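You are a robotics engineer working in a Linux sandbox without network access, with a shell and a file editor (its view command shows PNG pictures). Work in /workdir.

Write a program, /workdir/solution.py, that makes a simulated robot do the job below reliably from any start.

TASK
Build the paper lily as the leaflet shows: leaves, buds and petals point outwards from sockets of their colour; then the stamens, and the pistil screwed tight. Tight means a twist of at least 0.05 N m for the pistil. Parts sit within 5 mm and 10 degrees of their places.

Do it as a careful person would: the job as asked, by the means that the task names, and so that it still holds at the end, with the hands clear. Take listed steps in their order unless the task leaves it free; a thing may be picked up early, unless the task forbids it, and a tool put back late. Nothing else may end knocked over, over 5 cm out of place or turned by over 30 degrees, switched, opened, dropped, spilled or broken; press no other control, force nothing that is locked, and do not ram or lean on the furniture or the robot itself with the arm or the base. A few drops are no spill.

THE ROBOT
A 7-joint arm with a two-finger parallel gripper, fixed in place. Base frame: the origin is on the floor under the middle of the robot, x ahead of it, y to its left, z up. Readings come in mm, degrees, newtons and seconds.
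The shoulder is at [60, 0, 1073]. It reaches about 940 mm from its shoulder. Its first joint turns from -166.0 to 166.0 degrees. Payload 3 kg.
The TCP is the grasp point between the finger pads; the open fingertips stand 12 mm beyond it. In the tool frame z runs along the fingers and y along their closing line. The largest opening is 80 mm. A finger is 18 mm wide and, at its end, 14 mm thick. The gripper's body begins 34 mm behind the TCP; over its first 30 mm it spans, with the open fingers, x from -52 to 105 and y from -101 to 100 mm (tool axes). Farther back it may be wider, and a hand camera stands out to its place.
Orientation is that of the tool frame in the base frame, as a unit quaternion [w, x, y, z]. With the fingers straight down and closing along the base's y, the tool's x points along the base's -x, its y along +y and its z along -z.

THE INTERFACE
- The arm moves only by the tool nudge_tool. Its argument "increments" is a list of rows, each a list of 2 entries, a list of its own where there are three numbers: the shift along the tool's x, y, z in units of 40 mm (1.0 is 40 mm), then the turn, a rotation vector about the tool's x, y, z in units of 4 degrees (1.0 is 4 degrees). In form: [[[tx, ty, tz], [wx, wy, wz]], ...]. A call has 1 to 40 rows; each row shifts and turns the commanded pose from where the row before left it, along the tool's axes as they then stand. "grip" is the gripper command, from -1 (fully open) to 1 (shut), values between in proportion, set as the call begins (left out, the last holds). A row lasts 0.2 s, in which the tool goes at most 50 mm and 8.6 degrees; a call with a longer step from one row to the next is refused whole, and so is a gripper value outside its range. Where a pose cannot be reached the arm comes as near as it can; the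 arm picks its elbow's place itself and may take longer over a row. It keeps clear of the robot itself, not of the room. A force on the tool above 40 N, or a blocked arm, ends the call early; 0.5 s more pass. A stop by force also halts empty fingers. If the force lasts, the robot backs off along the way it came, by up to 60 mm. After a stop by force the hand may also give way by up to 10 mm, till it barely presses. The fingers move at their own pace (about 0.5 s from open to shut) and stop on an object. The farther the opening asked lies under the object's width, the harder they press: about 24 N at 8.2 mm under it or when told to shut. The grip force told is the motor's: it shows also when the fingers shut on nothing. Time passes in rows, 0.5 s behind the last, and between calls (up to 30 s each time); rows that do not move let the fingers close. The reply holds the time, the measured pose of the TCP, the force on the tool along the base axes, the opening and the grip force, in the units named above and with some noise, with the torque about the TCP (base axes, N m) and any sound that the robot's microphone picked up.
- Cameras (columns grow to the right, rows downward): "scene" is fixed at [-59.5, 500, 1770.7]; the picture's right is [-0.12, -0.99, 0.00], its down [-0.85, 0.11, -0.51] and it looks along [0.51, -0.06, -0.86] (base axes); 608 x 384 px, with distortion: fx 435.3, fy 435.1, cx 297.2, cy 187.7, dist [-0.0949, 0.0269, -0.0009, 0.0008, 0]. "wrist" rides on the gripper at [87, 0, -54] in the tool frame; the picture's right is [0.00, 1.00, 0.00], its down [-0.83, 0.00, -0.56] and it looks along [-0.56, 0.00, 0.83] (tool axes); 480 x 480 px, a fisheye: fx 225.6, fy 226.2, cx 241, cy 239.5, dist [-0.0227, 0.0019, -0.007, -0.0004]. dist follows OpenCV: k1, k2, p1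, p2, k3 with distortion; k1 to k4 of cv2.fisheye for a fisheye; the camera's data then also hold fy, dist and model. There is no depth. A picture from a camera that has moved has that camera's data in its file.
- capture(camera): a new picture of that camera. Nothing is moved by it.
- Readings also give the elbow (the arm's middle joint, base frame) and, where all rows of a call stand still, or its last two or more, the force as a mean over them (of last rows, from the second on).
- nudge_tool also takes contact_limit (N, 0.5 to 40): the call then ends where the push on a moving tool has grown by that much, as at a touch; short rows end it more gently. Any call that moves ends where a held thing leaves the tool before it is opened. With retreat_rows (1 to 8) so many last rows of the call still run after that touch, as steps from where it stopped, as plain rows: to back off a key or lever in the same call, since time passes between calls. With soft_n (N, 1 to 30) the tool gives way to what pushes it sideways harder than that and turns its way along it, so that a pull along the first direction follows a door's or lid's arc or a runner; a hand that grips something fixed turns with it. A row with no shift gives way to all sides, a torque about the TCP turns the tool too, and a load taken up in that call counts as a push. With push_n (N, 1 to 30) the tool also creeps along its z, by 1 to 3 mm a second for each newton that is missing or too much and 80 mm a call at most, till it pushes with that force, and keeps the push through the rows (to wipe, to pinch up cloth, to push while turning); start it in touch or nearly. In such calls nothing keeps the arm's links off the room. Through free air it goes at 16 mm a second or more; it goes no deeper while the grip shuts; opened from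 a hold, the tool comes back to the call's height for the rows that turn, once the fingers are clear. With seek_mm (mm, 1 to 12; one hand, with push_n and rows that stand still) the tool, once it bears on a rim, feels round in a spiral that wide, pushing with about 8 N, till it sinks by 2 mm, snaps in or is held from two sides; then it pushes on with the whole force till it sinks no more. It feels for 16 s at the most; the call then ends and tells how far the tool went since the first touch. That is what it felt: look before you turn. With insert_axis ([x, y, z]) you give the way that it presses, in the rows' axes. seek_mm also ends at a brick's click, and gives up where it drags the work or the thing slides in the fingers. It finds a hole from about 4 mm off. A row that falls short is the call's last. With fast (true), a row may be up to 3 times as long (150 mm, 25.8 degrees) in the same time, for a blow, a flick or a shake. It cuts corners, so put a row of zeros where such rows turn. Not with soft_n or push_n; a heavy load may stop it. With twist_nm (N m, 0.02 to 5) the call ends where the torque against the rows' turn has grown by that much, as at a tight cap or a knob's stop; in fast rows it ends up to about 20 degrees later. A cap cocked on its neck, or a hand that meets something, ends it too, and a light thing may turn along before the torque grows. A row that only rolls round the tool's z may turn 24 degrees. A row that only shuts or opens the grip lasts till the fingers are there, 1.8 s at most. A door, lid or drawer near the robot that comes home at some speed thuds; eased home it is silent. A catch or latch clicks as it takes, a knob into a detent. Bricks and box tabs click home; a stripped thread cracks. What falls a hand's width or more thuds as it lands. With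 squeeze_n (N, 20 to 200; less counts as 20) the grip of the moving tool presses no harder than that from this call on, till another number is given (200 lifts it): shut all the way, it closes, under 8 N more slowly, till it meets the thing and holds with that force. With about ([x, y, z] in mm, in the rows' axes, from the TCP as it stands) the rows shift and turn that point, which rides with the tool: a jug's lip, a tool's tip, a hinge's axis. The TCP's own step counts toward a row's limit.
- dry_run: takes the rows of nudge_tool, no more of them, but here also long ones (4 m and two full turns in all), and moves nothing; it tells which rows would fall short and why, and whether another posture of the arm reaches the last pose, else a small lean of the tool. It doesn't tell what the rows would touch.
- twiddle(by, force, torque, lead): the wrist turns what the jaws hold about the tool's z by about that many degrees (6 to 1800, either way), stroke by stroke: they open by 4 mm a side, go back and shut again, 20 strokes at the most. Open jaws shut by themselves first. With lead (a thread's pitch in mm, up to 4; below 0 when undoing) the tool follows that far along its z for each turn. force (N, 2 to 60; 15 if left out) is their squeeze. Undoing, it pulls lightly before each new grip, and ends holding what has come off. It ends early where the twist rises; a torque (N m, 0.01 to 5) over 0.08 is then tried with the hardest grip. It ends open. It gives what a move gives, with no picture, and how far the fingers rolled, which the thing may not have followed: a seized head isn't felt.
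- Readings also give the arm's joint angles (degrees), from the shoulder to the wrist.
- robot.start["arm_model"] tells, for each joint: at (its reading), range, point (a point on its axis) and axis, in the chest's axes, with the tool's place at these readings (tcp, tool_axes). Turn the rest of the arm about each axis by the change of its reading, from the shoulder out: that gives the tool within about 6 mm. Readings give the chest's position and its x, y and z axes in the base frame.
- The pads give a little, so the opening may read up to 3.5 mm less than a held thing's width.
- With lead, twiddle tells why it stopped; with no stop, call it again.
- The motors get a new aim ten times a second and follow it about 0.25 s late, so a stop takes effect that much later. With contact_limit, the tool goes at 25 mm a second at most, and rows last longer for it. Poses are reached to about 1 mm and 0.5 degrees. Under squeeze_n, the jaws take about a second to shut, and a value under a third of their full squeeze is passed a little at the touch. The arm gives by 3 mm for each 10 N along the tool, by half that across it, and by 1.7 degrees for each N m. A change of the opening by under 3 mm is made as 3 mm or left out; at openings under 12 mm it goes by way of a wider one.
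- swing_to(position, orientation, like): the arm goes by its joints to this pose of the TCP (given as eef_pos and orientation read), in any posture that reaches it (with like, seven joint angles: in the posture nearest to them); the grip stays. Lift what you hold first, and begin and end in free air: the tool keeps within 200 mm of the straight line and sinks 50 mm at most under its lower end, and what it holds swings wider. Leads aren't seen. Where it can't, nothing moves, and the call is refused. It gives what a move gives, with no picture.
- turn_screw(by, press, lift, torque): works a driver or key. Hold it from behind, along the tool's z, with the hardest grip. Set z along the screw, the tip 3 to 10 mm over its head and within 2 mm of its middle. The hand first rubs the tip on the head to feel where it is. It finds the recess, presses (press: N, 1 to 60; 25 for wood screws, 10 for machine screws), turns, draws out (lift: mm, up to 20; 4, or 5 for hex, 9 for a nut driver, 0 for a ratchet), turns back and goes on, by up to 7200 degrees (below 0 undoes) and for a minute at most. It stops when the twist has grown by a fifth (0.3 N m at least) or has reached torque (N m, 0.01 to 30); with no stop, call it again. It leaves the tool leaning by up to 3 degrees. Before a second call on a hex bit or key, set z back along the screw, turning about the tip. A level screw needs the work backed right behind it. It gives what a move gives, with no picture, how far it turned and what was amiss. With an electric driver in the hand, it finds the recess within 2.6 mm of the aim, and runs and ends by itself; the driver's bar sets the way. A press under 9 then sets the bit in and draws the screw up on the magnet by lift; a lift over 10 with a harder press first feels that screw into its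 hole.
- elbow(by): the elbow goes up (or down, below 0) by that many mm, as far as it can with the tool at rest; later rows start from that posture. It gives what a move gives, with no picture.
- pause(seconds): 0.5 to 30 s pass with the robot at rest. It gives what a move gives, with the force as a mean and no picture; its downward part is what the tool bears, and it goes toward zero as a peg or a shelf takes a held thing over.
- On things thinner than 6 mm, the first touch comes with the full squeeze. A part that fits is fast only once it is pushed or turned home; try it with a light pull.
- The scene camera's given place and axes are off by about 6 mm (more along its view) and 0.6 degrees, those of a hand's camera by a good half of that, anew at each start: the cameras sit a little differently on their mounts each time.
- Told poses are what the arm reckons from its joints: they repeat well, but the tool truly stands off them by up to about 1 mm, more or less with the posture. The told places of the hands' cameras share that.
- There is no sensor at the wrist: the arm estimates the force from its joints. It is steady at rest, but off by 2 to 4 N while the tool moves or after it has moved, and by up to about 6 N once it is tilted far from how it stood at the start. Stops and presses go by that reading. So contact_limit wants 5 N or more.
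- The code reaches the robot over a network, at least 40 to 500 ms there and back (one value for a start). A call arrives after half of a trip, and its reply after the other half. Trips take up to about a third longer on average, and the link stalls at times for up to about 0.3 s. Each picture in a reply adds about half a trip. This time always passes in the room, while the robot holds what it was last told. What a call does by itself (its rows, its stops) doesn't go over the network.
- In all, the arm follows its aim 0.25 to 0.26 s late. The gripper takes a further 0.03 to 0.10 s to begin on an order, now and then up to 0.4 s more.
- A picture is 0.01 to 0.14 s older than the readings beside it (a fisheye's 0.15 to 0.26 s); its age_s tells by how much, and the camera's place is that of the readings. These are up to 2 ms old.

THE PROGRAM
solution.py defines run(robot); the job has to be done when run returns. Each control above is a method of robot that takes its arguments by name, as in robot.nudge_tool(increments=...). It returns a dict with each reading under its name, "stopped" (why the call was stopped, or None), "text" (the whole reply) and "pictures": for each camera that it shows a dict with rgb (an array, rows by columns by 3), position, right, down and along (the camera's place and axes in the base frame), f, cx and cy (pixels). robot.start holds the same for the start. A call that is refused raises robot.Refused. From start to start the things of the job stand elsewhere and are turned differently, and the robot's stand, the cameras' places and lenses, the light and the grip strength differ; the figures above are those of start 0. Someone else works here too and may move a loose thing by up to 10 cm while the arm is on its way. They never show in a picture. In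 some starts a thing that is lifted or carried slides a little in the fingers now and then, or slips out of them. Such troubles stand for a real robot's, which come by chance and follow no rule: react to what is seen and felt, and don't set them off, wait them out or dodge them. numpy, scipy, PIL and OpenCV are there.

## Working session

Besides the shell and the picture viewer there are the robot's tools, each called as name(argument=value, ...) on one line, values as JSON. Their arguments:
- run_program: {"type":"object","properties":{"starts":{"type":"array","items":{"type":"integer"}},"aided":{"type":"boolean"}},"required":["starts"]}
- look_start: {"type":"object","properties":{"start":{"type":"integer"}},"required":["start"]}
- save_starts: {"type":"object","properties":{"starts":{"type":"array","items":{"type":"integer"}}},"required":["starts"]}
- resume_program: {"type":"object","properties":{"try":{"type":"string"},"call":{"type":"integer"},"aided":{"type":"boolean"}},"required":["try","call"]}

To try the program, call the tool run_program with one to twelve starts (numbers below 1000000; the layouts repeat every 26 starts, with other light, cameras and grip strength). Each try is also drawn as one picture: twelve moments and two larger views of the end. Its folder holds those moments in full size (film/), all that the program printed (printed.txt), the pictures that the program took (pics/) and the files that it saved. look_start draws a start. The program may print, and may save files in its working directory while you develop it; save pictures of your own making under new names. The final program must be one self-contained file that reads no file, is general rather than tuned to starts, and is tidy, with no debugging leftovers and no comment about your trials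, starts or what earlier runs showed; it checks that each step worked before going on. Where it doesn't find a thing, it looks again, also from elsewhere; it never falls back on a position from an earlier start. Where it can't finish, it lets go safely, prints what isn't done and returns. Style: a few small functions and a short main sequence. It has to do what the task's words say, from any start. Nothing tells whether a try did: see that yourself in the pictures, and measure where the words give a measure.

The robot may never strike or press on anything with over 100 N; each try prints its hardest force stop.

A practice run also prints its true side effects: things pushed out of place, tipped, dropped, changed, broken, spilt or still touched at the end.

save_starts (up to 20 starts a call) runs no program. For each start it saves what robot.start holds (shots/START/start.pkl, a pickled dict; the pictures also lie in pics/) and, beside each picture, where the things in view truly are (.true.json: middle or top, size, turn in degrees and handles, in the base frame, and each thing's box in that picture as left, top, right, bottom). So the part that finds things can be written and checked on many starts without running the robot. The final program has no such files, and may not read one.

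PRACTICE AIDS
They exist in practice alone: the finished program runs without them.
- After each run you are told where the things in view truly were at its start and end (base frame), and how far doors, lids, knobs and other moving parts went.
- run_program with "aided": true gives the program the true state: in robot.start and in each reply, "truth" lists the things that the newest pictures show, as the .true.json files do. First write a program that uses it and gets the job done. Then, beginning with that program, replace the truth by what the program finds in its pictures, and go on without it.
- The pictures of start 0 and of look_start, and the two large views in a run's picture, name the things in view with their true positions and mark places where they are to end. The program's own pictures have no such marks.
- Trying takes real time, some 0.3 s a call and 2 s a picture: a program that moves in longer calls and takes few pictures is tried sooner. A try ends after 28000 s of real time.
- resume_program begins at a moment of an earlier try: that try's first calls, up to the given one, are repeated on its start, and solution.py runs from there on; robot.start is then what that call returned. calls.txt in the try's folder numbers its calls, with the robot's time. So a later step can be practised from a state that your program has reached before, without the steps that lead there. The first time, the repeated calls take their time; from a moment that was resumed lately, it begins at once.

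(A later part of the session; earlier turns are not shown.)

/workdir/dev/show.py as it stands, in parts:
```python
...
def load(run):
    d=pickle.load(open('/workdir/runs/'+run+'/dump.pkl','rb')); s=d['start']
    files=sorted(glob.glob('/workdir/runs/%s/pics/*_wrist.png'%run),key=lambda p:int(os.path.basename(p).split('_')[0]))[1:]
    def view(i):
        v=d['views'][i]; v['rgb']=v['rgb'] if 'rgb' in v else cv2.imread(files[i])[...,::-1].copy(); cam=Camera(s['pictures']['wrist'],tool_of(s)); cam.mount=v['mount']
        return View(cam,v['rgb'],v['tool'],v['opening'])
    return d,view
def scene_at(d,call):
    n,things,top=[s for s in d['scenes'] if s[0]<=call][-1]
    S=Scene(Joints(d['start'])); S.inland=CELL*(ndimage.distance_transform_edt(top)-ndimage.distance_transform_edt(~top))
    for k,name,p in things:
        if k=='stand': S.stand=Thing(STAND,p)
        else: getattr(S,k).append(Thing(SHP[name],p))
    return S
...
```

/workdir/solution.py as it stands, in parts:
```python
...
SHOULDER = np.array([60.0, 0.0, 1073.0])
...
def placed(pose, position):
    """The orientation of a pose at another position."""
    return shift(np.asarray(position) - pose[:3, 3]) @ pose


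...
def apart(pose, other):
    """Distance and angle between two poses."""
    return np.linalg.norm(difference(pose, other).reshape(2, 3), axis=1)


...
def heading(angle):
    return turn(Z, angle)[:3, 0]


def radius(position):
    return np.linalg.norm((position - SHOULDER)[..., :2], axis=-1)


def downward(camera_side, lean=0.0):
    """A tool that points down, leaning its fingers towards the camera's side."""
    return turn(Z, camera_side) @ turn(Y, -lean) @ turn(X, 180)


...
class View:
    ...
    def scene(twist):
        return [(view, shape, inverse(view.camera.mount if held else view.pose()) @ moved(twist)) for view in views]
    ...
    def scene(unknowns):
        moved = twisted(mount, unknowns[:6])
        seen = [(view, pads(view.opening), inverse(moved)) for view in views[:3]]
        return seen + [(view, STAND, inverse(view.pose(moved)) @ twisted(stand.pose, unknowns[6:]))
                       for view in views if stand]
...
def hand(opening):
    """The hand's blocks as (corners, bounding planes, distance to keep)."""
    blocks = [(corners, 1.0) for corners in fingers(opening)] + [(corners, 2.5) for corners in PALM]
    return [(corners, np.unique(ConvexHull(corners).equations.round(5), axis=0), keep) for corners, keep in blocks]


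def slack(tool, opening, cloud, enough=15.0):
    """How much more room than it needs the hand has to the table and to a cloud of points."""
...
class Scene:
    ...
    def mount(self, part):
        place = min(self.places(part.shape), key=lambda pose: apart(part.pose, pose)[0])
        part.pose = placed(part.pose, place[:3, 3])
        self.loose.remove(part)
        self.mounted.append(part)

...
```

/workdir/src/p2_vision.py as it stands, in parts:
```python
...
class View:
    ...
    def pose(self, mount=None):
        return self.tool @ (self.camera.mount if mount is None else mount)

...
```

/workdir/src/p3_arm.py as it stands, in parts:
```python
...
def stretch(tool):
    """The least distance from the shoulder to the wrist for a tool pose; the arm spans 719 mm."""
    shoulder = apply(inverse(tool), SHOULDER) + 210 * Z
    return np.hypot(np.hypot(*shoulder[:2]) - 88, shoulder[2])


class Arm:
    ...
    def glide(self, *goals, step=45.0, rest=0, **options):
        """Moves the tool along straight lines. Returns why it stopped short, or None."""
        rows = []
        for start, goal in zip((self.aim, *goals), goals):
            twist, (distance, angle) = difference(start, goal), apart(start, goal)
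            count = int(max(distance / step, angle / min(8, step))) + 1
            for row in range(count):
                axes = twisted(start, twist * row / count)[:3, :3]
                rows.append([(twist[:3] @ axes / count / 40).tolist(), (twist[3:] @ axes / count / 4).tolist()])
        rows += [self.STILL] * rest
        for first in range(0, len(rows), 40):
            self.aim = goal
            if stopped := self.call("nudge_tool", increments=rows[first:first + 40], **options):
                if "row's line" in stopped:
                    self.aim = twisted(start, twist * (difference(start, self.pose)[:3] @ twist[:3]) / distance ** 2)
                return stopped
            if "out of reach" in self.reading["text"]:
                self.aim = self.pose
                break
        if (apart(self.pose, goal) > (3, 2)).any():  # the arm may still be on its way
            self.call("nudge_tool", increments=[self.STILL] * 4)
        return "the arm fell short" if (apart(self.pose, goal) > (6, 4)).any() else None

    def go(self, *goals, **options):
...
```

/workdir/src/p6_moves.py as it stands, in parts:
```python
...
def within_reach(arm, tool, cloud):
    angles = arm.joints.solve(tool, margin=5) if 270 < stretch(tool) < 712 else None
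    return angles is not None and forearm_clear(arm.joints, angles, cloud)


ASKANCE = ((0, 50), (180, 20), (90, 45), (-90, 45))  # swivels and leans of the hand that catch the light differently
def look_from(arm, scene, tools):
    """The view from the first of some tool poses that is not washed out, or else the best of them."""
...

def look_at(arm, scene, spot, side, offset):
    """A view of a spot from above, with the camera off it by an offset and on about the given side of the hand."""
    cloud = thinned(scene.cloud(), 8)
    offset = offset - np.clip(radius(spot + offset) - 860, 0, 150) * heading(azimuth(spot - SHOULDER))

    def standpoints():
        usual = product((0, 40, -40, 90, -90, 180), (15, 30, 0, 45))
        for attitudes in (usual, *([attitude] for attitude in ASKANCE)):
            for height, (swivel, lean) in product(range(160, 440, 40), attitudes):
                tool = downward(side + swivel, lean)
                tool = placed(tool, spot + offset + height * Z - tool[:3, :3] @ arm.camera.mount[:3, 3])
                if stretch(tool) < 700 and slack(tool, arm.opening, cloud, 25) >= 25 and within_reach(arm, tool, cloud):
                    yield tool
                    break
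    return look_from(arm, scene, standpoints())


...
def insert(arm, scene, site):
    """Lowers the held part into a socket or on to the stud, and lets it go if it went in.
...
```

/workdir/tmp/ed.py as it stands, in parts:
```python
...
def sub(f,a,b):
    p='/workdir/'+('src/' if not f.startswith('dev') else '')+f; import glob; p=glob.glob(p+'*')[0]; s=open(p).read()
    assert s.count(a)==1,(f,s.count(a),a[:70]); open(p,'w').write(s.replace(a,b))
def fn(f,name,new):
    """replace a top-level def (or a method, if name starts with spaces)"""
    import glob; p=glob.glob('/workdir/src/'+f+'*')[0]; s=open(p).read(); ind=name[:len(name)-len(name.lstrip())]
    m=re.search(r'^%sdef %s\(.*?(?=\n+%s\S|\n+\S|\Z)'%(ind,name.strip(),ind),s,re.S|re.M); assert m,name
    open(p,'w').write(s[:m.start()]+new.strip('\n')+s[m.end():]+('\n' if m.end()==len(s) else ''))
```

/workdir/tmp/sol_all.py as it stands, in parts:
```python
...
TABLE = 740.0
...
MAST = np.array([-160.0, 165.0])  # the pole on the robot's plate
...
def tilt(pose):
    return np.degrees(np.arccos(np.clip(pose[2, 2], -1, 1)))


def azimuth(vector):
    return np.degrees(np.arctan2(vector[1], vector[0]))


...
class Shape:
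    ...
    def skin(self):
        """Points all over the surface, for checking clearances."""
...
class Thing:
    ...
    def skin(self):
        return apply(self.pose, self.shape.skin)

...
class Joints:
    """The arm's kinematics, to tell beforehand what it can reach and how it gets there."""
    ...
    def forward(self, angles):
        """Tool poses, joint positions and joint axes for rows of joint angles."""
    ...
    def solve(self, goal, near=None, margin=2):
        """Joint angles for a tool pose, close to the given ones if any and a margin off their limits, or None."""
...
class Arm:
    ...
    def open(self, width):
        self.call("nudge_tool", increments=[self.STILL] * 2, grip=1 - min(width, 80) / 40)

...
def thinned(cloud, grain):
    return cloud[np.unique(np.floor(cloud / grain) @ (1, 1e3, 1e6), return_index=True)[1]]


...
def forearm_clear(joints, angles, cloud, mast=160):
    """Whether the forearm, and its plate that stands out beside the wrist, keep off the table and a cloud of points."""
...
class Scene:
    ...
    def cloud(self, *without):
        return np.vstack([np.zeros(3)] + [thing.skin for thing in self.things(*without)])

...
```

```bash
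cd /workdir && W=175 ./lg 069_start146 1700 2215 | grep -v "follow\|f[0-9]* search" | head -95
```

```text
c1702 f293 fit_held red petal v 374 q 0.44 (0.44 0.48) d 0.3 0.0 0.1 0.5 -0.1 -0.4
c1707 f294 locate_seat holder v 374 375 q 0.32 d 0.7 -1.1 0.4 0.0 0.0 0.0
c1711 f295 fit_held red petal v 376 q 0.50 d 0.5 -0.2 0.1 1.1 -0.2 -0.7
c1712 let_go off 0.6 0.1 4.0 -0.1 0.1 0.1
c1714 advance === red petal m9 cpu156 327MB
c1736 f297 find_again red petal v 379 382 q 0.69 (0.69 0.76) d -0.5 0.7 0.3 0.2 -1.1 0.2
c1736 inspect -> red petal 658.3 187.3 764.0 135.5 0.6 -0.9 r608 low 10.0
c1736 carry 0.6 r-0l0o stand(387.8 330.1 855.9 -102.4 0.0 -0.0) gap 0.9
c1741 f299 pick red petal v 383 q 0.51 d -0.5 0.2 0.2 -1.0 -1.3 -0.6
c1741 f300 pick red petal v 379 382 383 q 0.62 d -0.4 -0.0 0.3 -1.7 -1.4 -0.5
c1744 sq25 op 8.3 g21 F -0.2 -1.3 0.2 
c1749 f301 fit_held red petal v 384 q 0.32 (0.32 0.32) d -0.4 -0.0 0.1 -0.1 0.3 -0.0
c1749 f302 board_stayed board v 383 q 0.48 d -0.1 0.5 -0.0 0.0 0.0 -0.0
c1749 f303 board_stayed board v 384 q 0.40 d 0.6 -0.1 -0.0 0.0 -0.0 -0.0
c1749 board_stayed -> True [0.48 0.4 ]
c1749 take_hold -> held-plan -0.8 -0.0 -0.1 -0.1 0.2 -0.0
c1749 insert stand(387.8 330.1 855.9 -102.4 0.0 -0.0) gap 1.4
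c1750 swing_over 
c1752 TROUBLE it found no way there; nothing moved
c1753 TROUBLE it found no way there; nothing moved
c1754 swing_to {} op 8.3 g21 F 0.5 1.5 1.1 
c1755 TROUBLE it found no way there; nothing moved
c1756 swing_to {} op 8.3 g21 F 2.0 1.1 -0.3 
c1757 swing_to {} op 8.3 g21 F 0.5 -0.3 -0.6 
c1758 swing_to {} op 8.3 g21 F 0.5 1.1 0.6 
c1761 f304 fit_held red petal v 385 q 0.21 (0.21 0.21) d 0.0 -0.0 -0.0 -0.0 0.3 -0.1
c1761 f305 find_swung red petal v 385 q 0.00 d 0.8 0.3 1.4 -1.2 2.7 0.3
c1761 TROUBLE the red petal sits badly in the fingers
c1761 free_hand 
c1762 lay table4(659.5 402.3 753.9 -74.5 24.0 -0.0)
c1766 f306 fit_held red petal v 386 q 0.22 (0.22 0.26) d -0.1 0.0 -0.1 0.1 -0.1 0.2
c1766 f307 find_swung red petal v 386 q 0.00 d -0.5 -0.2 -0.9 1.6 -1.9 -0.5
c1770 let_go off 0.0 -0.2 -0.2 -0.1 -0.4 -0.1
c1807 f308 locate_stand flower v 389 390 392 396 q 0.05 (0.05 0.15) d -0.1 0.0 0.0 0.0 0.0 -0.2
c1843 f309 locate_stand flower v 399 400 402 406 q 0.61 (0.61 0.62) d -0.0 -0.3 -0.0 -0.0 0.0 -0.0
c1843 locate_stand -> 375.6 369.5 739.8 -125.7 -0.1 -0.0
c1843 advance === red petal m9 cpu167 327MB
c1844 swing_over 
c1846 swing_to {} op 13.3 g0 F -0.4 -0.8 -0.2 
c1861 {} op 13.3 g0 F -0.5 -0.6 1.3 stopped in row 2: the arm was blocked (forearm on something outside); the commanded pose i
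c1861 TROUBLE stopped in row 2: the arm was blocked (forearm on something outside); the commanded pose is now the measured one
c1861 free_hand 
c1901 f310 locate_stand flower v 412 414 416 420 q 0.61 (0.61 0.62) d -0.1 0.0 0.1 -0.0 0.0 -0.0
c1901 locate_stand -> 375.5 369.5 739.9 -125.8 -0.1 -0.0
c1901 advance === red petal m9 cpu169 327MB
c1921 {} op 13.3 g0 F -0.9 -1.5 -0.3 stopped in row 2: the arm was blocked (forearm on something outside); the commanded pose i
c1921 TROUBLE stopped in row 2: the arm was blocked (forearm on something outside); the commanded pose is now the measured one
c1921 free_hand 
c1945 f311 locate_stand flower v 426 428 430 432 q 0.56 (0.56 0.56) d -0.0 0.0 0.2 0.0 -0.0 -0.1
c1945 locate_stand -> 375.5 369.6 740.1 -125.9 -0.1 -0.0
c1945 advance === red petal m9 cpu171 327MB
c1961 f312 find_again red petal v 435 436 q 0.70 (0.70 0.69) d -0.0 0.1 0.6 0.1 -0.7 0.1
c1961 inspect -> red petal 659.4 402.4 753.9 -74.1 23.9 0.8 r709 low 0.0
c1961 carry 0.9 r0l0i stand(392.0 377.0 856.2 24.1 0.1 -0.0) gap 0.9
c1967 f314 pick red petal v 437 q 0.43 d 0.3 -0.7 0.7 1.3 -0.1 0.5
c1967 f315 pick red petal v 435 436 437 q 0.62 d 0.2 -0.3 1.6 1.1 0.5 -0.0
c1970 sq25 op 8.0 g21 F 0.3 -0.8 -1.1 
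c1974 f316 fit_held red petal v 438 q 0.78 (0.60 0.78) d -4.4 -0.3 3.4 0.3 -0.9 0.3
c1974 take_hold -> held-plan -3.9 -0.3 3.0 0.3 -0.7 0.3
c1974 insert stand(392.0 377.0 856.2 24.1 0.1 -0.0) gap 0.0
c1977 f317 fit_held red petal v 439 q 0.80 (0.80 0.81) d -0.0 -0.3 -0.0 0.3 -0.3 0.4
c1977 f318 locate_seat flower v 439 q 0.47 (0.47 0.47) d -0.1 -0.3 0.0 0.0 0.0 0.1
c1982 f319 locate_seat stand v 439 440 q 0.54 d 0.2 0.1 -0.1 0.0 0.0 -0.3
c1985 cl9 op 8.0 g21 F -0.3 0.9 1.5 stopped in row 11
c1987 f320 fit_held red petal v 441 q 0.03 d 0.3 -0.1 0.4 -0.1 0.8 0.2
c1991 f321 fit_held red petal v 442 q 0.83 (0.83 0.87) d -0.2 -0.3 -0.0 0.3 -0.6 0.6
c1991 f322 locate_seat flower v 442 q 0.39 (0.39 0.39) d 0.0 -0.4 -0.0 0.0 0.0 0.2
c1995 f323 locate_seat stand v 442 443 q 0.49 d -0.2 0.2 -0.1 -0.0 -0.0 -0.1
c1997 cl9 op 8.0 g21 F 0.3 0.0 1.9 stopped in row 10
c1999 f324 fit_held red petal v 444 q 0.03 d 0.3 -0.1 0.4 -0.1 0.8 0.2
c2003 f325 fit_held red petal v 445 q 0.80 (0.80 0.83) d -0.1 -0.3 0.0 0.2 -0.3 0.5
c2003 f326 locate_seat flower v 445 q 0.52 (0.52 0.52) d -0.1 0.3 0.0 -0.0 0.0 0.1
c2007 f327 locate_seat stand v 445 446 q 0.52 d 0.4 -0.1 -0.1 0.0 0.0 -0.1
c2011 cl9 op 8.0 g21 F -0.1 -0.4 1.4 stopped in row 11
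c2013 f328 fit_held red petal v 447 q 0.03 d 0.2 -0.1 0.3 -0.1 0.6 0.2
c2017 f329 fit_held red petal v 448 q 0.62 (0.62 0.80) d -0.0 -0.2 -0.2 -0.1 -0.2 0.4
c2017 f330 locate_seat flower v 448 q 0.38 (0.38 0.38) d -0.1 -0.1 -0.0 0.0 0.0 0.1
c2020 f331 locate_seat stand v 448 449 q 0.54 d -0.1 0.0 -0.2 -0.0 -0.0 -0.2
c2022 cl9 op 8.0 g21 F 0.2 0.6 1.3 stopped in row 8
c2024 f332 fit_held red petal v 450 q 0.03 d 0.2 -0.1 0.3 -0.1 0.7 0.2
c2028 f333 fit_held red petal v 451 q 0.83 (0.83 0.77) d -0.1 -0.3 0.0 0.3 -0.4 0.7
c2028 f334 locate_seat flower v 451 q 0.43 (0.43 0.44) d 0.1 -0.0 0.0 0.0 0.0 0.2
c2033 f335 locate_seat stand v 451 452 q 0.54 d 0.0 0.0 -0.2 -0.0 -0.0 -0.2
c2036 cl9 op 8.0 g21 F 0.9 -0.3 1.9 stopped in row 11
c2038 f336 fit_held red petal v 453 q 0.03 d 0.3 -0.1 0.3 -0.1 0.7 0.2
c2042 f337 fit_held red petal v 454 q 0.81 (0.81 0.87) d -0.1 -0.2 0.0 0.1 -0.4 0.4
c2042 f338 locate_seat flower v 454 q 0.43 (0.43 0.44) d -0.2 -0.1 0.0 -0.0 -0.0 0.2
c2047 f339 locate_seat stand v 454 455 q 0.54 d -0.0 -0.0 -0.2 -0.0 -0.0 -0.1
c2049 cl9 op 8.0 g21 F 0.3 0.6 -0.2 stopped in row 11
c2051 f340 fit_held red petal v 456 q 0.00 d 0.0 0.0 0.0 0.0 0.0 0.0
c2055 f341 fit_held red petal v 457 q 0.78 (0.78 0.77) d 0.3 -0.2 0.6 0.3 2.3 0.2
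c2055 f342 locate_seat flower v 457 q 0.44 (0.44 0.44) d 0.1 0.1 0.0 -0.0 0.0 0.1
c2060 f343 locate_seat stand v 457 458 q 0.57 d -0.0 -0.0 -0.2 -0.0 0.0 0.0
c2064 cl9 op 8.0 g21 F 0.0 -0.5 0.4 stopped in row 7
c2066 f344 fit_held red petal v 459 q 0.00 d 0.0 0.0 0.0 0.0 0.0 0.0
```

```bash
cd /workdir && W=200 ./lg 069_start149 470 600 | grep -v "f[0-9]* search" | head -50; grep -n "def forearm_clear" -A16 src/p4_plan.py; grep -n "def slack" -A22 src/p4_plan.py
```

```text
c473 sq20 op 16.4 g21 F -0.2 0.7 -0.1 
c477 f114 fit_held bud v 97 q 0.88 (0.88 0.89) d -0.3 0.8 -0.1 1.4 0.5 1.3
c477 take_hold -> held-plan 0.3 0.8 0.7 1.2 0.3 1.1
c477 insert stand(524.4 542.7 856.3 75.1 -0.1 0.0) gap 0.0
c478 TROUBLE the bud slipped out of the fingers
c478 free_hand 
c492 f115 locate_stand flower v 98 99 100 101 q 0.76 (0.76 0.76) d -0.3 -0.3 -0.2 -0.0 -0.0 -0.2
c492 locate_stand -> 519.5 525.1 739.9 44.9 -0.1 0.0
c492 advance === bud m4 cpu73 318MB
c500 f116 follow board v 102 103 q 0.96 (0.96 0.98) d 0.7 0.3 -0.1 0.0 -0.0 -0.1
c500 f117 find_again bud v 102 103 q 0.01 (0.01 0.01) d -0.2 -0.1 0.0 0.0 -0.3 0.6
c509 f119 follow board v 104 105 q 0.83 (0.83 0.84) d -0.5 -0.3 -0.1 0.0 0.0 0.1
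c509 f120 find_again bud v 102 103 104 105 q 0.01 (0.01 0.01) d 0.2 0.1 -0.1 0.2 -0.7 1.1
c509 seek 
c521 gather 
c521 TROUBLE the bud is not where it was
c521 free_hand 
c536 f123 locate_stand flower v 110 111 112 113 q 0.77 (0.77 0.76) d 0.1 -0.1 0.0 -0.0 -0.0 -0.0
c536 locate_stand -> 519.6 525.0 739.9 44.9 -0.1 0.0
c536 advance === bud m4 cpu76 318MB
c544 f124 follow board v 114 115 q 0.85 (0.85 0.85) d 0.5 0.6 0.0 -0.0 -0.0 0.1
c544 f125 find_again bud v 114 115 q 0.84 (0.84 0.83) d 0.0 0.3 1.8 2.0 1.6 0.1
c544 inspect -> bud 498.8 306.3 745.8 -155.4 1.4 -79.3 r493 low 0.1
c544 carry 25.5 r80l-15i stand(539.8 530.3 849.6 14.9 -0.0 0.1) gap 0.0
c547 {} op 24.0 g0 F -2.1 -1.1 5.1 stopped in row 3: the force on the tool passed its limit at 43 N (the readings are from af
c547 TROUBLE stopped in row 3: the force on the tool passed its limit at 43 N (the readings are from after the stop); the commanded pose is now the measured one
c547 free_hand 
c560 f126 locate_stand flower v 116 117 118 119 q 0.75 (0.75 0.76) d -0.1 0.3 -0.0 0.0 -0.0 0.0
c560 locate_stand -> 519.5 525.3 739.9 44.9 -0.1 0.0
c560 advance === bud m4 cpu78 318MB
c568 f127 follow board v 120 121 q 0.83 (0.83 0.85) d 0.1 0.0 -0.0 -0.0 -0.0 -0.1
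c568 f128 find_again bud v 120 121 q 0.85 (0.85 0.86) d 0.1 -0.0 -0.8 0.6 0.8 -0.1
c568 inspect -> bud 498.9 306.2 745.0 -155.5 1.0 -80.1 r493 low -0.6
c568 carry 27.7 r80l-30i stand(539.8 530.6 849.5 14.9 -0.1 0.1) gap 0.0
c573 f129 pick bud v 122 q 0.79 d 0.7 0.5 1.6 0.3 -0.2 -0.2
c573 f130 pick bud v 120 121 122 q 0.79 d -0.2 -0.0 1.0 0.7 -0.3 0.1
c579 SHORT -1.0 -1.3 -7.3 -1.2 -0.0 -0.4 z 21.1 F -1.9 0.8 1.6 st 530 [ 27 38 8 112 -10 63 -180] clock: 999.2|eef_pos: [468.6, 270.2, 761.1]|orientation: [0.101, 0.898, 0.341, -0.258]|contact_force: [
c579 TROUBLE the arm fell short
c579 free_hand 
c581 SHORT -1.6 -1.1 -7.7 -1.2 -0.0 -0.4 z 50.7 F 0.2 -1.4 -0.6 st 527 [ 26 34 9 113 -10 66 -180] clock: 1002.3|eef_pos: [468.0, 270.4, 790.7]|orientation: [0.101, 0.898, 0.341, -0.258]|contact_force:
c583 SHORT -1.2 0.9 -11.9 -0.8 -0.1 0.0 z 180.8 F -1.3 0.4 0.3 st 601 [ 38 34 14 93 -10 54 -153] clock: 1006.6|eef_pos: [503.3, 523.0, 920.8]|orientation: [0.007, 0.969, 0.249, -0.001]|contact_force: 
c583 swing_over 
c585 SHORT -1.0 4.5 -11.6 -0.8 -0.1 0.0 z 348.4 F 0.4 0.2 0.2 st 642 [ 39 26 14 80 -7 75 -155] clock: 1009.9|eef_pos: [503.5, 526.6, 1088.4]|orientation: [0.007, 0.969, 0.249, -0.001]|contact_force: [
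c586 swing_to {} op 24.0 g0 F -0.3 1.0 -1.9 
c598 f131 locate_stand flower v 123 124 125 126 q 0.76 (0.76 0.76) d -0.1 0.1 -0.0 0.0 -0.0 0.0
c598 locate_stand -> 519.4 525.4 739.9 45.0 -0.1 0.0
c598 advance === bud m4 cpu81 318MB
139:def forearm_clear(joints, angles, cloud, mast=160):
140-    """Whether the forearm, and its plate that stands out beside the wrist, keep off the table and a cloud of points."""
141-    _, (points,), (axes,) = joints.forward(angles[None])
142-    spine = np.linspace(points[3], [points[5], points[5] + 85 * axes[5]], 8).reshape(-1, 3)
143-    high = cloud[cloud[:, 2] > spine[:, 2].min() - 75]
144-    return (spine[:, 2].min() > TABLE + 80 and np.linalg.norm(spine[:, :2] - MAST, axis=1).min() > mast
145-            and np.linalg.norm(high[:, None] - spine, axis=2).min(initial=99) > 75)
146-
147-
148-def remembered(method):
149-    """Makes a site work out each answer for a grip only once."""
150-    def ask(site, grip):
151-        if (method, grip) not in site.answers:
152-            site.answers[method, grip] = method(site, grip)
153-        return site.answers[method, grip]
154-    return ask
155-
99:def slack(tool, opening, cloud, enough=15.0):
100-    """How much more room than it needs the hand has to the table and to a cloud of points."""
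101-    blocks = hand(round(opening, 1))
102-    least = min([enough] + [(corners @ tool[2, :3]).min() + tool[2, 3] - TABLE - keep for corners, _, keep in blocks])
103-    if least < -1.5:
104-        return least
105-    x, y, z = local = tool[:3, :3].T @ (cloud - tool[:3, 3]).T
106-    for corners, planes, keep in blocks:
107-        low, high = corners.min(0) - least - keep, corners.max(0) + least + keep
108-        near = local[:, (z > low[2]) & (z < high[2]) & (x > low[0]) & (x < high[0]) & (y > low[1]) & (y < high[1])]
109-        if near.size:
110-            least = min(least, (planes[:, :3] @ near + planes[:, 3:]).max(0).min() - keep)
111-    return least
112-
113-
114-def grounded(shape, pose):
115-    """A pose raised or lowered till the shape rests on the table."""
116-    return shift(0, 0, TABLE - apply(pose, shape.corners)[:, 2].min()) @ pose
117-
118-
119-def thinned(cloud, grain):
120-    return cloud[np.unique(np.floor(cloud / grain) @ (1, 1e3, 1e6), return_index=True)[1]]
121-
```

```bash
cd /workdir && cat > tmp/t_fore.py <<'E'
import sys; sys.path.insert(0,'/workdir/dev')
from show import *
def gaps(J,a,cloud):
    _,(p,),(ax,)=J.forward(a[None]); s=np.linspace(p[3],[p[5],p[5]+85*ax[5]],8).reshape(-1,3)
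    return int(s[:,2].min()-TABLE), int(np.linalg.norm(s[:,:2]-MAST,axis=1).min()), int(cKDTree(cloud).query(s)[0].min())
d,view=load('069_start146'); J=Joints(d['start'])
for v in d['views']:
    if 1843<v['call']<1866 or 1901<v['call']<1925:
        S=scene_at(d,v['call']); print(v['call'], v['tool'][:3,3].round(), 'cam',int(azimuth(v['tool'][:3,0])),'lean',int(180-tilt(v['tool'])), v['angles'].round(), gaps(J,v['angles'],S.cloud()))
print([ (t.shape.name,t.pose[:3,3].round()) for t in S.furniture[:1]+S.loose])
for r in sorted(glob.glob('/workdir/runs/05[56]_start*')+glob.glob('/workdir/runs/069_start15*')):
    d=pickle.load(open(r+'/dump.pkl','rb')); J=Joints(d['start']); bad=[]
    for v in d['views'][20:]:
        try: S=scene_at(d,v['call'])
        except IndexError: continue
        c=thinned(np.vstack([S.furniture[0].skin,S.stand.skin]+[t.skin[::20] for t in S.mounted]),8)
        if not forearm_clear(J,v['angles'],c,130):
            a=J.solve(v['tool']); bad.append((gaps(J,v['angles'],c), a is not None and forearm_clear(J,a,c,130)))
    print(r[14:],len(d['views']),len(bad),bad[:5])
E
sed -i 's/S.inland=CELL\*(ndimage.distance_transform_edt(top)-ndimage.distance_transform_edt(~top))/S.inland=_inl(top.tobytes(),top.shape)/' dev/show.py && sed -i 's/^def scene_at/@lru_cache\ndef _inl(b,sh):\n    top=np.frombuffer(b,bool).reshape(sh); return CELL*(ndimage.distance_transform_edt(top)-ndimage.distance_transform_edt(~top))\ndef scene_at/' dev/show.py && time ./py tmp/t_fore.py; sed -n 1856,1864p runs/069_start146/calls.txt; grep -c "was blocked" runs/0[456]*/log.txt | grep -v ":0"
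```

```text
1850 [634. 277. 842.] cam 30 lean 15 [  14.   31.   10.  119.  -12.   16. -177.] (277, 449, 151)
1855 [683. 306. 814.] cam 30 lean 50 [ 39.  43. -11.  98. 155.  12.  30.] (265, 444, 170)
1859 [579. 372. 842.] cam 30 lean 14 [  66.   35.  -28.  116.   36.   21. -199.] (280, 356, 148)
1865 [360. 365. 936.] cam 29 lean 0 [  58.   -1.   -8.  142.    0.   39. -159.] (402, 290, 263)
1905 [635. 275. 843.] cam 30 lean 14 [  15.   30.   10.  119.  -10.   17. -178.] (279, 448, 154)
1910 [684. 304. 814.] cam 30 lean 49 [ 39.  43. -12.  98. 155.  12.  30.] (265, 444, 170)
1913 [710. 285. 816.] cam 120 lean 44 [ 28.  60. -22.  69.  63.  82.  47.] (264, 513, 246)
1916 [690. 334. 816.] cam -59 lean 44 [ 65.  62. -39.  80. -12.  55. -71.] (186, 407, 109)
1919 [580. 371. 843.] cam 29 lean 14 [  35.   30.    1.  118.   -6.   17. -169.] (276, 410, 143)
[('easel', array([532., 742., 740.])), ('red petal', array([736., 240., 751.])), ('pistil', array([517., 173., 748.])), ('stamen ring', array([481., 480., 739.])), ('red petal', array([659., 402., 754.]))]
055_start128 240 0 []
055_start129 209 1 [((79, 331, 120), np.True_)]
055_start137 289 0 []
055_start138 372 0 []
055_start139 241 0 []
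055_start140 270 0 []
056_start141 257 0 []
056_start156 295 0 []
056_start157 250 0 []
056_start158 237 0 []
056_start159 352 0 []
056_start160 266 0 []
069_start151 286 0 []
069_start152 398 1 [((176, 455, 71), np.True_)]
069_start153 209 0 []
069_start154 302 0 []
1856 3374.2 s nudge_tool
1857 3375.2 s nudge_tool
1858 3375.9 s nudge_tool
1859 3376.0 s capture
1860 3379.5 s nudge_tool
1861 3380.2 s nudge_tool
1862 3380.3 s capture
1863 3382.6 s nudge_tool
1864 3383.3 s nudge_tool
runs/041_start53/log.txt:2
runs/069_start146/log.txt:4
real	0m16.756s
user	0m13.715s
sys	0m0.448s
```

```bash
cd /workdir && cat > tmp/e.py <<'E'
from ed import *
fn('p6_moves.py','look_at','''def look_at(arm, scene, spot, side, offset):
    """A view of a spot from above, with the camera off it by an offset and on about the given side of the hand."""
    cloud = thinned(scene.cloud(), 8)
    offset = offset - np.clip(radius(spot + offset) - 860, 0, 150) * heading(azimuth(spot - SHOULDER))

    def standpoint(lowest, attitudes):
        for height, (swivel, lean) in product(range(lowest, 440, 40), attitudes):
            tool = downward(side + swivel, lean)
            tool = placed(tool, spot + offset + height * Z - tool[:3, :3] @ arm.camera.mount[:3, 3])
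            if stretch(tool) < 700 and slack(tool, arm.opening, cloud, 25) >= 25 and within_reach(arm, tool, cloud):
                yield tool
                return
    usual = standpoint(160, product((0, 40, -40, 90, -90, 180), (15, 30, 0, 45)))
    return look_from(arm, scene, chain(usual, *(standpoint(240, [attitude]) for attitude in ASKANCE)))
''')
sub('p3_arm.py','''        return "the arm fell short" if (apart(self.pose, goal) > (6, 4)).any() else None
''','''        if (apart(self.pose, goal) > (6, 4)).any():
            self.aim = self.pose
            return "the arm fell short"
        return None
''')
E
cd tmp && python3 e.py && cd .. && ./mk final && awk 'length>120{print FILENAME": "FNR}' solution.py; sed -n '/^def swing_high/,/^def sweep/p' solution.py; cp -r src tmp/src_v15; cp solution.py tmp/final_v15.py
```

```text
2079 solution.py
def swing_high(arm, goal, angles, halvings=3):
    """Swings to a posture high over a tool pose; in two stages, if it cannot be done at once."""
    try:
        arm.swing(raised(goal, 1100), angles)
    except Trouble:
        if not halvings:
            raise
        between = (arm.angles + angles) / 2
        swing_high(arm, arm.joints.forward(between[None])[0][0], between, halvings - 1)
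        swing_high(arm, goal, angles, halvings - 1)


def swing_over(arm, goal):
    """Changes the arm's posture high over the table; by way of a plain one, if need be."""
    angles = arm.joints.solve(goal)
    if angles is None:
        raise Trouble("the place is out of reach")
    arm.glide(raised(arm.aim, max(arm.aim[2, 3], 950)), raised(arm.aim, 1100))
    try:
        swing_high(arm, goal, angles)
    except Trouble:
        side = azimuth(arm.aim[:3, 3] - SHOULDER)
        plain = placed(downward(side), SHOULDER + 500 * heading(side))
        swing_high(arm, plain, arm.joints.solve(plain))
        swing_high(arm, goal, angles)


def travel(arm, scene, goal):
    """Moves the hand up, across and down to a pose, keeping as low as there is room."""
    cloud = thinned(scene.cloud(), 8)
    obstacles = cKDTree(cloud)

    def clear(tool, angles):
        load = apply(tool @ arm.held.pose, arm.held.shape.corners) if arm.held else tool[None, :3, 3]
        return (slack(tool, arm.opening, cloud) >= 15 and forearm_clear(arm.joints, angles, cloud, 0)
                and load[:, 2].min() > TABLE + 15 and obstacles.query(load)[0].min() > 18)
    for height in np.arange(min(max(arm.aim[2, 3], goal[2, 3]), 1190), 1200, 25):
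        path, angles = crossing(arm, goal, height)
        if path and all(map(clear, path, angles)):
            rise = path[:1] if height > arm.aim[2, 3] + 1 else []
            arrived = not arm.glide(*rise, *path[1:]) and abs(arm.angles - angles[-1]).max() < 60
            break
    else:
        arrived = False
    if not arrived or arm.joints.solve(goal, arm.angles) is None:
        swing_over(arm, goal)
        arm.go(raised(goal, min(height, 1100)), step=30)
    if apart(arm.aim, goal)[0] > 1:
        arm.go(goal, step=30)


def within_reach(arm, tool, cloud):
    angles = arm.joints.solve(tool, margin=5) if 270 < stretch(tool) < 712 else None
    return angles is not None and forearm_clear(arm.joints, angles, cloud)


ASKANCE = ((0, 50), (180, 20), (90, 45), (-90, 45))  # swivels and leans of the hand that catch the light differently


def look_from(arm, scene, tools):
    """The view from the first of some tool poses that is not washed out, or else the best of them."""
    views = []
    for tool in tools:
        travel(arm, scene, tool)
        views.append(arm.look())
        if views[-1].glare <= GLARE:
            break
    if not views:
        raise Trouble("no place to look from")
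    return min(views, key=lambda view: view.glare)


def look_at(arm, scene, spot, side, offset):
    """A view of a spot from above, with the camera off it by an offset and on about the given side of the hand."""
    cloud = thinned(scene.cloud(), 8)
    offset = offset - np.clip(radius(spot + offset) - 860, 0, 150) * heading(azimuth(spot - SHOULDER))

    def standpoint(lowest, attitudes):
        for height, (swivel, lean) in product(range(lowest, 440, 40), attitudes):
            tool = downward(side + swivel, lean)
            tool = placed(tool, spot + offset + height * Z - tool[:3, :3] @ arm.camera.mount[:3, 3])
            if stretch(tool) < 700 and slack(tool, arm.opening, cloud, 25) >= 25 and within_reach(arm, tool, cloud):
                yield tool
                return
    usual = standpoint(160, product((0, 40, -40, 90, -90, 180), (15, 30, 0, 45)))
    return look_from(arm, scene, chain(usual, *(standpoint(240, [attitude]) for attitude in ASKANCE)))


def look_around(arm, scene, spot):
    """Views of a spot from four sides, as far as the hand gets there."""
    views = []
    for side in azimuth(spot - SHOULDER) + np.array([-20, -100, -180, -265]):
        with suppress(Trouble):
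            views.append(look_at(arm, scene, spot + 90 * Z, side, 75 * heading(side)))
    return views or sweep(arm, scene)


def look_down(arm, scene, stations, height):
    """Views from some stations round the robot, given by reach and side; never quite the same ones twice."""
    views = []
    for reach, side in CHANCE.uniform(-1, 1, 2) * (20, 6) + stations:
        tools = (raised(placed(downward(side + swivel, lean), SHOULDER + reach * heading(side)), height)
                 for swivel, lean in ((-8, 25), *ASKANCE))
        views.append(look_from(arm, scene, (tool for tool in tools if arm.joints.solve(tool) is not None)))
    return views


def sweep(arm, scene):
```

run_program(starts=[155,161,162,163,164,165])

```text
start 155: the program ran to its end; ended at 2338 s after 1289 calls; force stops 0; side effects: none; picture: runs/070_start155/film.png
truly, at the start (base frame, mm): flower stand middle [670.0, 405.0, 809.0], turned -36.0 degrees; paper leaf middle [476.0, 435.0, 745.0], turned 7.0 degrees; paper leaf middle [501.0, 574.0, 745.0], turned -46.0 degrees; paper leaf middle [495.0, 253.0, 745.0], turned -51.0 degrees; paper bud middle [765.0, 310.0, 747.0], turned 69.0 degrees; paper bud middle [813.0, 266.0, 747.0], turned -11.0 degrees; pink petal middle [399.0, 777.0, 745.0], turned 67.0 degrees; pink petal middle [352.0, 627.0, 767.0], turned 47.0 degrees; pink petal middle [328.0, 428.0, 749.0], turned 153.0 degrees; red petal middle [771.0, 159.0, 751.0], turned -97.0 degrees; red petal middle [623.0, 207.0, 746.0], turned -171.0 degrees; red petal middle [851.0, -34.0, 751.0], turned 154.0 degrees; stamen ring middle [384.0, 312.0, 766.0], turned 32.0 degrees; pistil middle [700.0, 46.0, 783.0], turned -139.0 degrees; peg board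 middle [743.0, 65.0, 750.0], turned -49.0 degrees
truly, at the end (base frame, mm): flower stand middle [635.0, 380.0, 809.0], turned -37.0 degrees; paper leaf middle [674.0, 287.0, 780.0], turned -67.0 degrees; paper leaf middle [696.0, 460.0, 780.0], turned 53.0 degrees; paper leaf middle [535.0, 392.0, 780.0], turned 173.0 degrees; paper bud middle [601.0, 462.0, 786.0], turned 113.0 degrees; paper bud middle [723.0, 369.0, 786.0], turned -7.0 degrees; pink petal middle [661.0, 318.0, 852.0], turned -67.0 degrees; pink petal middle [568.0, 389.0, 852.0], turned 173.0 degrees; pink petal middle [676.0, 433.0, 852.0], turned 53.0 degrees; red petal middle [697.0, 372.0, 865.0], turned -7.0 degrees; red petal middle [611.0, 438.0, 865.0], turned 113.0 degrees; red petal middle [597.0, 330.0, 865.0], turned -127.0 degrees; stamen ring middle [635.0, 380.0, 879.0], turned -68.0 degrees; pistil middle [635.0, 380.0, 902.0], turned 51.0 degrees; leaflet middle [723.0, 672.0, 873.0], turned -48.0 degrees; peg board middle [276.0, 545.0, 750.0], turned -43.0 degrees

start 161: the program ran to its end; ended at 2606 s after 1394 calls; force stops 1, the hardest at 40 N; side effects: none; picture: runs/070_start161/film.png
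truly, at the start (base frame, mm): flower stand middle [542.0, 289.0, 809.0], turned -114.0 degrees; paper leaf middle [305.0, 261.0, 745.0], turned -49.0 degrees; paper leaf middle [416.0, 184.0, 745.0], turned -137.0 degrees; paper leaf middle [130.0, 596.0, 745.0], turned 17.0 degrees; paper bud middle [489.0, 72.0, 747.0], turned -82.0 degrees; paper bud middle [859.0, -21.0, 747.0], turned 90.0 degrees; pink petal middle [320.0, 687.0, 745.0], turned -169.0 degrees; pink petal middle [442.0, 405.0, 745.0], turned 23.0 degrees; pink petal middle [124.0, 417.0, 752.0], turned 81.0 degrees; red petal middle [469.0, 92.0, 746.0], turned -104.0 degrees; red petal middle [768.0, -148.0, 746.0], turned 174.0 degrees; red petal middle [660.0, 184.0, 746.0], turned -34.0 degrees; stamen ring middle [726.0, 8.0, 775.0], turned 92.0 degrees; pistil middle [629.0, 14.0, 783.0], turned -135.0 degrees; peg board middle [247.0, 460.0, 750.0], turned -45.0 degrees
truly, at the end (base frame, mm): flower stand middle [540.0, 287.0, 809.0], turned -113.0 degrees; paper leaf middle [528.0, 387.0, 780.0], turned 97.0 degrees; paper leaf middle [633.0, 249.0, 780.0], turned -23.0 degrees; paper leaf middle [460.0, 227.0, 780.0], turned -143.0 degrees; paper bud middle [611.0, 341.0, 786.0], turned 37.0 degrees; paper bud middle [552.0, 200.0, 786.0], turned -83.0 degrees; pink petal middle [487.0, 247.0, 852.0], turned -143.0 degrees; pink petal middle [602.0, 261.0, 852.0], turned -23.0 degrees; pink petal middle [532.0, 354.0, 852.0], turned 97.0 degrees; red petal middle [590.0, 325.0, 865.0], turned 37.0 degrees; red petal middle [483.0, 312.0, 865.0], turned 157.0 degrees; red petal middle [548.0, 225.0, 865.0], turned -83.0 degrees; stamen ring middle [541.0, 287.0, 879.0],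 turned -175.0 degrees; pistil middle [540.0, 287.0, 902.0], turned 73.0 degrees; leaflet middle [816.0, 422.0, 873.0], turned -37.0 degrees; peg board middle [247.0, 461.0, 750.0], turned -45.0 degrees

start 162: the program ran to its end; ended at 2688 s after 1476 calls; force stops 0; side effects: none; picture: runs/070_start162/film.png
truly, at the start (base frame, mm): flower stand middle [497.0, 340.0, 809.0], turned -147.0 degrees; paper leaf middle [179.0, 349.0, 749.0], turned 108.0 degrees; paper leaf middle [405.0, 251.0, 745.0], turned -48.0 degrees; paper leaf middle [147.0, 585.0, 745.0], turned 61.0 degrees; paper bud middle [548.0, 198.0, 747.0], turned 21.0 degrees; paper bud middle [738.0, -77.0, 750.0], turned -53.0 degrees; pink petal middle [330.0, 741.0, 745.0], turned 131.0 degrees; pink petal middle [386.0, 640.0, 745.0], turned -121.0 degrees; pink petal middle [411.0, 554.0, 745.0], turned 49.0 degrees; red petal middle [681.0, 323.0, 746.0], turned -137.0 degrees; red petal middle [848.0, 123.0, 746.0], turned 12.0 degrees; red petal middle [765.0, 30.0, 773.0], turned 44.0 degrees; stamen ring middle [510.0, 34.0, 775.0], turned 7.0 degrees; pistil middle [591.0, -13.0, 783.0], turned -136.0 degrees; peg board middle [247.0, 460.0, 750.0], turned -45.0 degrees
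truly, at the end (base frame, mm): flower stand middle [497.0, 342.0, 809.0], turned -145.0 degrees; paper leaf middle [539.0, 433.0, 780.0], turned 65.0 degrees; paper leaf middle [555.0, 260.0, 780.0], turned -55.0 degrees; paper leaf middle [397.0, 333.0, 780.0], turned -175.0 degrees; paper bud middle [585.0, 350.0, 786.0], turned 5.0 degrees; paper bud middle [459.0, 262.0, 786.0], turned -115.0 degrees; pink petal middle [536.0, 287.0, 852.0], turned -55.0 degrees; pink petal middle [525.0, 403.0, 852.0], turned 65.0 degrees; pink petal middle [430.0, 336.0, 852.0], turned -175.0 degrees; red petal middle [562.0, 350.0, 863.0], turned 4.0 degrees; red petal middle [461.0, 393.0, 865.0], turned 125.0 degrees; red petal middle [573.0, 397.0, 765.0], turned 48.0 degrees; stamen ring middle [509.0, 33.0, 775.0], turned 7.0 degrees; pistil middle [590.0, -14.0, 783.0], turned -136.0 degrees; leaflet middle [777.0, 489.0, 873.0], turned -43.0 degrees; peg board middle [247.0, 460.0, 750.0], turned -45.0 degrees
Stopped: the red petal lies where the hand cannot get at it. Not done: 1 x red petal, 1 x stamen ring, 1 x pistil.

start 163: the program ran to its end; ended at 2152 s after 1213 calls; force stops 0; side effects: none; picture: runs/070_start163/film.png
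truly, at the start (base frame, mm): flower stand middle [695.0, 352.0, 809.0], turned 135.0 degrees; paper leaf middle [299.0, 787.0, 745.0], turned 45.0 degrees; paper leaf middle [560.0, 402.0, 745.0], turned 8.0 degrees; paper leaf middle [535.0, 644.0, 745.0], turned 32.0 degrees; paper bud middle [806.0, -22.0, 750.0], turned -49.0 degrees; paper bud middle [625.0, 29.0, 747.0], turned -174.0 degrees; pink petal middle [235.0, 440.0, 745.0], turned 139.0 degrees; pink petal middle [407.0, 342.0, 745.0], turned 128.0 degrees; pink petal middle [471.0, 698.0, 745.0], turned 63.0 degrees; red petal middle [572.0, 247.0, 746.0], turned -77.0 degrees; red petal middle [820.0, 184.0, 773.0], turned 45.0 degrees; red petal middle [946.0, 29.0, 746.0], turned 40.0 degrees; stamen ring middle [699.0, -32.0, 766.0], turned -43.0 degrees; pistil middle [700.0, 85.0, 783.0], turned -135.0 degrees; peg board middle [742.0, 106.0, 750.0], turned -45.0 degrees
truly, at the end (base frame, mm): flower stand middle [678.0, 342.0, 809.0], turned 134.0 degrees; paper leaf middle [653.0, 440.0, 780.0], turned 104.0 degrees; paper leaf middle [605.0, 272.0, 780.0], turned -136.0 degrees; paper leaf middle [774.0, 314.0, 780.0], turned -16.0 degrees; paper bud middle [593.0, 366.0, 786.0], turned 164.0 degrees; paper bud middle [699.0, 256.0, 786.0], turned -76.0 degrees; pink petal middle [629.0, 295.0, 852.0], turned -136.0 degrees; pink petal middle [662.0, 407.0, 852.0], turned 104.0 degrees; pink petal middle [742.0, 323.0, 852.0], turned -16.0 degrees; red petal middle [693.0, 281.0, 865.0], turned -76.0 degrees; red petal middle [617.0, 359.0, 865.0], turned 164.0 degrees; red petal middle [722.0, 385.0, 865.0], turned 44.0 degrees; stamen ring middle [677.0, 342.0, 879.0], turned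 133.0 degrees; pistil middle [678.0, 342.0, 902.0], turned -105.0 degrees; leaflet middle [879.0, 494.0, 873.0], turned -53.0 degrees; peg board middle [318.0, 530.0, 750.0], turned -45.0 degrees

start 164: the program ran to its end; ended at 2086 s after 1040 calls; force stops 0; side effects: none; picture: runs/070_start164/film.png
truly, at the start (base frame, mm): flower stand middle [438.0, 368.0, 809.0], turned -45.0 degrees; paper leaf middle [164.0, 403.0, 754.0], turned 98.0 degrees; paper leaf middle [365.0, 271.0, 745.0], turned -67.0 degrees; paper leaf middle [255.0, 555.0, 749.0], turned 144.0 degrees; paper bud middle [792.0, 31.0, 747.0], turned -91.0 degrees; paper bud middle [574.0, -71.0, 749.0], turned 49.0 degrees; pink petal middle [34.0, 663.0, 749.0], turned -15.0 degrees; pink petal middle [330.0, 648.0, 745.0], turned -13.0 degrees; pink petal middle [393.0, 512.0, 745.0], turned -163.0 degrees; red petal middle [752.0, 253.0, 746.0], turned 28.0 degrees; red petal middle [439.0, 79.0, 746.0], turned 93.0 degrees; red petal middle [585.0, 331.0, 746.0], turned -139.0 degrees; stamen ring middle [804.0, 173.0, 766.0], turned -127.0 degrees; pistil middle [559.0, 85.0, 783.0], turned -135.0 degrees; peg board middle [601.0, 106.0, 750.0], turned -45.0 degrees
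truly, at the end (base frame, mm): flower stand middle [438.0, 367.0, 809.0], turned -45.0 degrees; paper leaf middle [465.0, 270.0, 780.0], turned -75.0 degrees; paper leaf middle [509.0, 439.0, 780.0], turned 45.0 degrees; paper leaf middle [341.0, 393.0, 780.0], turned 165.0 degrees; paper bud middle [415.0, 453.0, 787.0], turned 105.0 degrees; paper bud middle [409.0, 264.0, 747.0], turned -117.0 degrees; pink petal middle [34.0, 663.0, 749.0], turned -15.0 degrees; pink petal middle [330.0, 648.0, 745.0], turned -13.0 degrees; pink petal middle [231.0, 740.0, 745.0], turned -9.0 degrees; red petal middle [752.0, 253.0, 746.0], turned 28.0 degrees; red petal middle [439.0, 79.0, 746.0], turned 93.0 degrees; red petal middle [585.0, 331.0, 746.0], turned -139.0 degrees; stamen ring middle [804.0, 173.0, 766.0], turned -127.0 degrees; pistil middle [697.0, -97.0, 774.0], turned 81.0 degrees
Stopped: it found no way there; nothing moved. Not done: 1 x bud, 3 x pink petal, 3 x red petal, 1 x stamen ring, 1 x pistil.

start 165: the program ran to its end; ended at 3361 s after 2007 calls; force stops 0; side effects: none; picture: runs/070_start165/film.png
truly, at the start (base frame, mm): flower stand middle [625.0, 477.0, 809.0], turned 125.0 degrees; paper leaf middle [448.0, 355.0, 745.0], turned -99.0 degrees; paper leaf middle [371.0, 302.0, 745.0], turned 132.0 degrees; paper leaf middle [625.0, 287.0, 745.0], turned -68.0 degrees; paper bud middle [597.0, 80.0, 751.0], turned -149.0 degrees; paper bud middle [722.0, 355.0, 747.0], turned 70.0 degrees; pink petal middle [471.0, 777.0, 745.0], turned -95.0 degrees; pink petal middle [397.0, 609.0, 767.0], turned 45.0 degrees; pink petal middle [299.0, 423.0, 749.0], turned 61.0 degrees; red petal middle [819.0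, 207.0, 751.0], turned -114.0 degrees; red petal middle [921.0, -18.0, 746.0], turned 91.0 degrees; red petal middle [814.0, -69.0, 746.0], turned -36.0 degrees; stamen ring middle [683.0, -1.0, 766.0], turned 47.0 degrees; pistil middle [700.0, 85.0, 783.0], turned -135.0 degrees; peg board middle [742.0, 106.0, 750.0], turned -45.0 degrees
truly, at the end (base frame, mm): flower stand middle [609.0, 464.0, 809.0], turned 125.0 degrees; paper leaf middle [527.0, 406.0, 780.0], turned -145.0 degrees; paper leaf middle [701.0, 422.0, 780.0], turned -25.0 degrees; paper leaf middle [600.0, 564.0, 780.0], turned 95.0 degrees; paper bud middle [529.0, 501.0, 786.0], turned 155.0 degrees; paper bud middle [618.0, 376.0, 786.0], turned -85.0 degrees; pink petal middle [603.0, 531.0, 852.0], turned 95.0 degrees; pink petal middle [670.0, 436.0, 852.0], turned -25.0 degrees; pink petal middle [554.0, 425.0, 852.0], turned -145.0 degrees; red petal middle [615.0, 402.0, 865.0], turned -85.0 degrees; red petal middle [660.0, 500.0, 865.0], turned 35.0 degrees; red petal middle [552.0, 490.0, 865.0], turned 155.0 degrees; stamen ring middle [609.0, 464.0, 879.0], turned -115.0 degrees; pistil middle [609.0, 464.0, 902.0], turned -155.0 degrees; peg board middle [318.0, 534.0, 750.0], turned -44.0 degrees; leaflet middle [752.0, 637.0, 873.0], turned -42.0 degrees
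```

```bash
cd /workdir; tail -70 runs/070_start164/calls.txt | awk '{printf "%s:%s%s ", $1,$2,($4=="nudge_tool"?"":$4)}'; echo; python3 - <<'E'
import glob,os,json,numpy as np
for r in ('070_start164',):
    fs=sorted(glob.glob('/workdir/runs/%s/pics/*_wrist.json'%r),key=lambda p:int(os.path.basename(p).split('_')[0]))
    print(len(fs))
    for f in fs[-14:]:
        j=json.load(open(f)); print(os.path.basename(f)[:4],j['position'],np.round(j['along'],2),np.round(j['right'],2))
E
```

```text
893:1911.4 894:1911.7capture 895:1915.1 896:1916.2 897:1916.5capture 898:1919.8 899:1920.8 900:1921.2capture 901:1925.0 902:1926.6 903:1927.6 904:1927.9capture 905:1934.0 906:1936.3 907:1937.9 908:1946.8swing_to 909:1951.7swing_to 910:1954.7swing_to 911:1956.8swing_to 912:1958.8 913:1966.8 914:1968.9 915:1969.9 916:1970.2capture 917:1973.6 918:1974.6 919:1974.9capture 920:1978.2 921:1979.2 922:1979.5capture 923:1982.9 924:1983.8 925:1984.2capture 926:1988.0 927:1989.5 928:1990.6 929:1990.9capture 930:1997.1 931:1999.4 932:2001.1 933:2010.3swing_to 934:2015.2swing_to 935:2018.2swing_to 936:2020.3swing_to 937:2022.2 938:2030.2 939:2032.4 940:2033.4 941:2033.7capture 942:2037.0 943:2038.1 944:2038.4capture 945:2041.8 946:2042.8 947:2043.1capture 948:2046.5 949:2047.5 950:2047.8capture 951:2051.7 952:2053.3 953:2054.2 954:2054.5capture 955:2060.6 956:2062.9 957:2064.5 958:2073.5swing_to 959:2078.4swing_to 960:2081.4swing_to 961:2083.6swing_to 962:2085.5 
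202
1008 [476.5, 308.5, 977.3] [-0.32  0.47 -0.83] [-0.82 -0.57  0.  ]
1012 [388.7, 320.3, 978.0] [ 0.4   0.39 -0.83] [-0.7   0.72  0.  ]
1015 [387.7, 413.1, 977.6] [ 0.43 -0.37 -0.83] [0.65 0.76 0.  ]
1019 [438.9, 220.1, 894.9] [-0.07 -0.32 -0.94] [ 0.98 -0.21  0.  ]
1039 [502.8, 392.5, 977.9] [-0.51 -0.23 -0.83] [ 0.41 -0.91 -0.  ]
1042 [476.1, 308.4, 977.5] [-0.32  0.47 -0.83] [-0.83 -0.56 -0.  ]
1045 [388.1, 320.1, 977.2] [ 0.41  0.4  -0.82] [-0.7   0.72 -0.  ]
1048 [388.3, 413.2, 977.5] [ 0.43 -0.37 -0.83] [0.65 0.76 0.  ]
1052 [438.9, 220.3, 895.6] [-0.07 -0.32 -0.94] [ 0.98 -0.21  0.  ]
1073 [502.2, 392.9, 978.2] [-0.51 -0.23 -0.83] [ 0.41 -0.91  0.  ]
1076 [476.0, 309.1, 978.4] [-0.32  0.47 -0.83] [-0.83 -0.56 -0.  ]
1079 [387.7, 320.6, 977.8] [ 0.41  0.39 -0.82] [-0.7   0.72 -0.  ]
1082 [387.9, 413.2, 978.4] [ 0.43 -0.37 -0.83] [0.65 0.76 0.  ]
1086 [439.2, 220.3, 895.9] [-0.07 -0.32 -0.94] [ 0.98 -0.21  0.  ]
```

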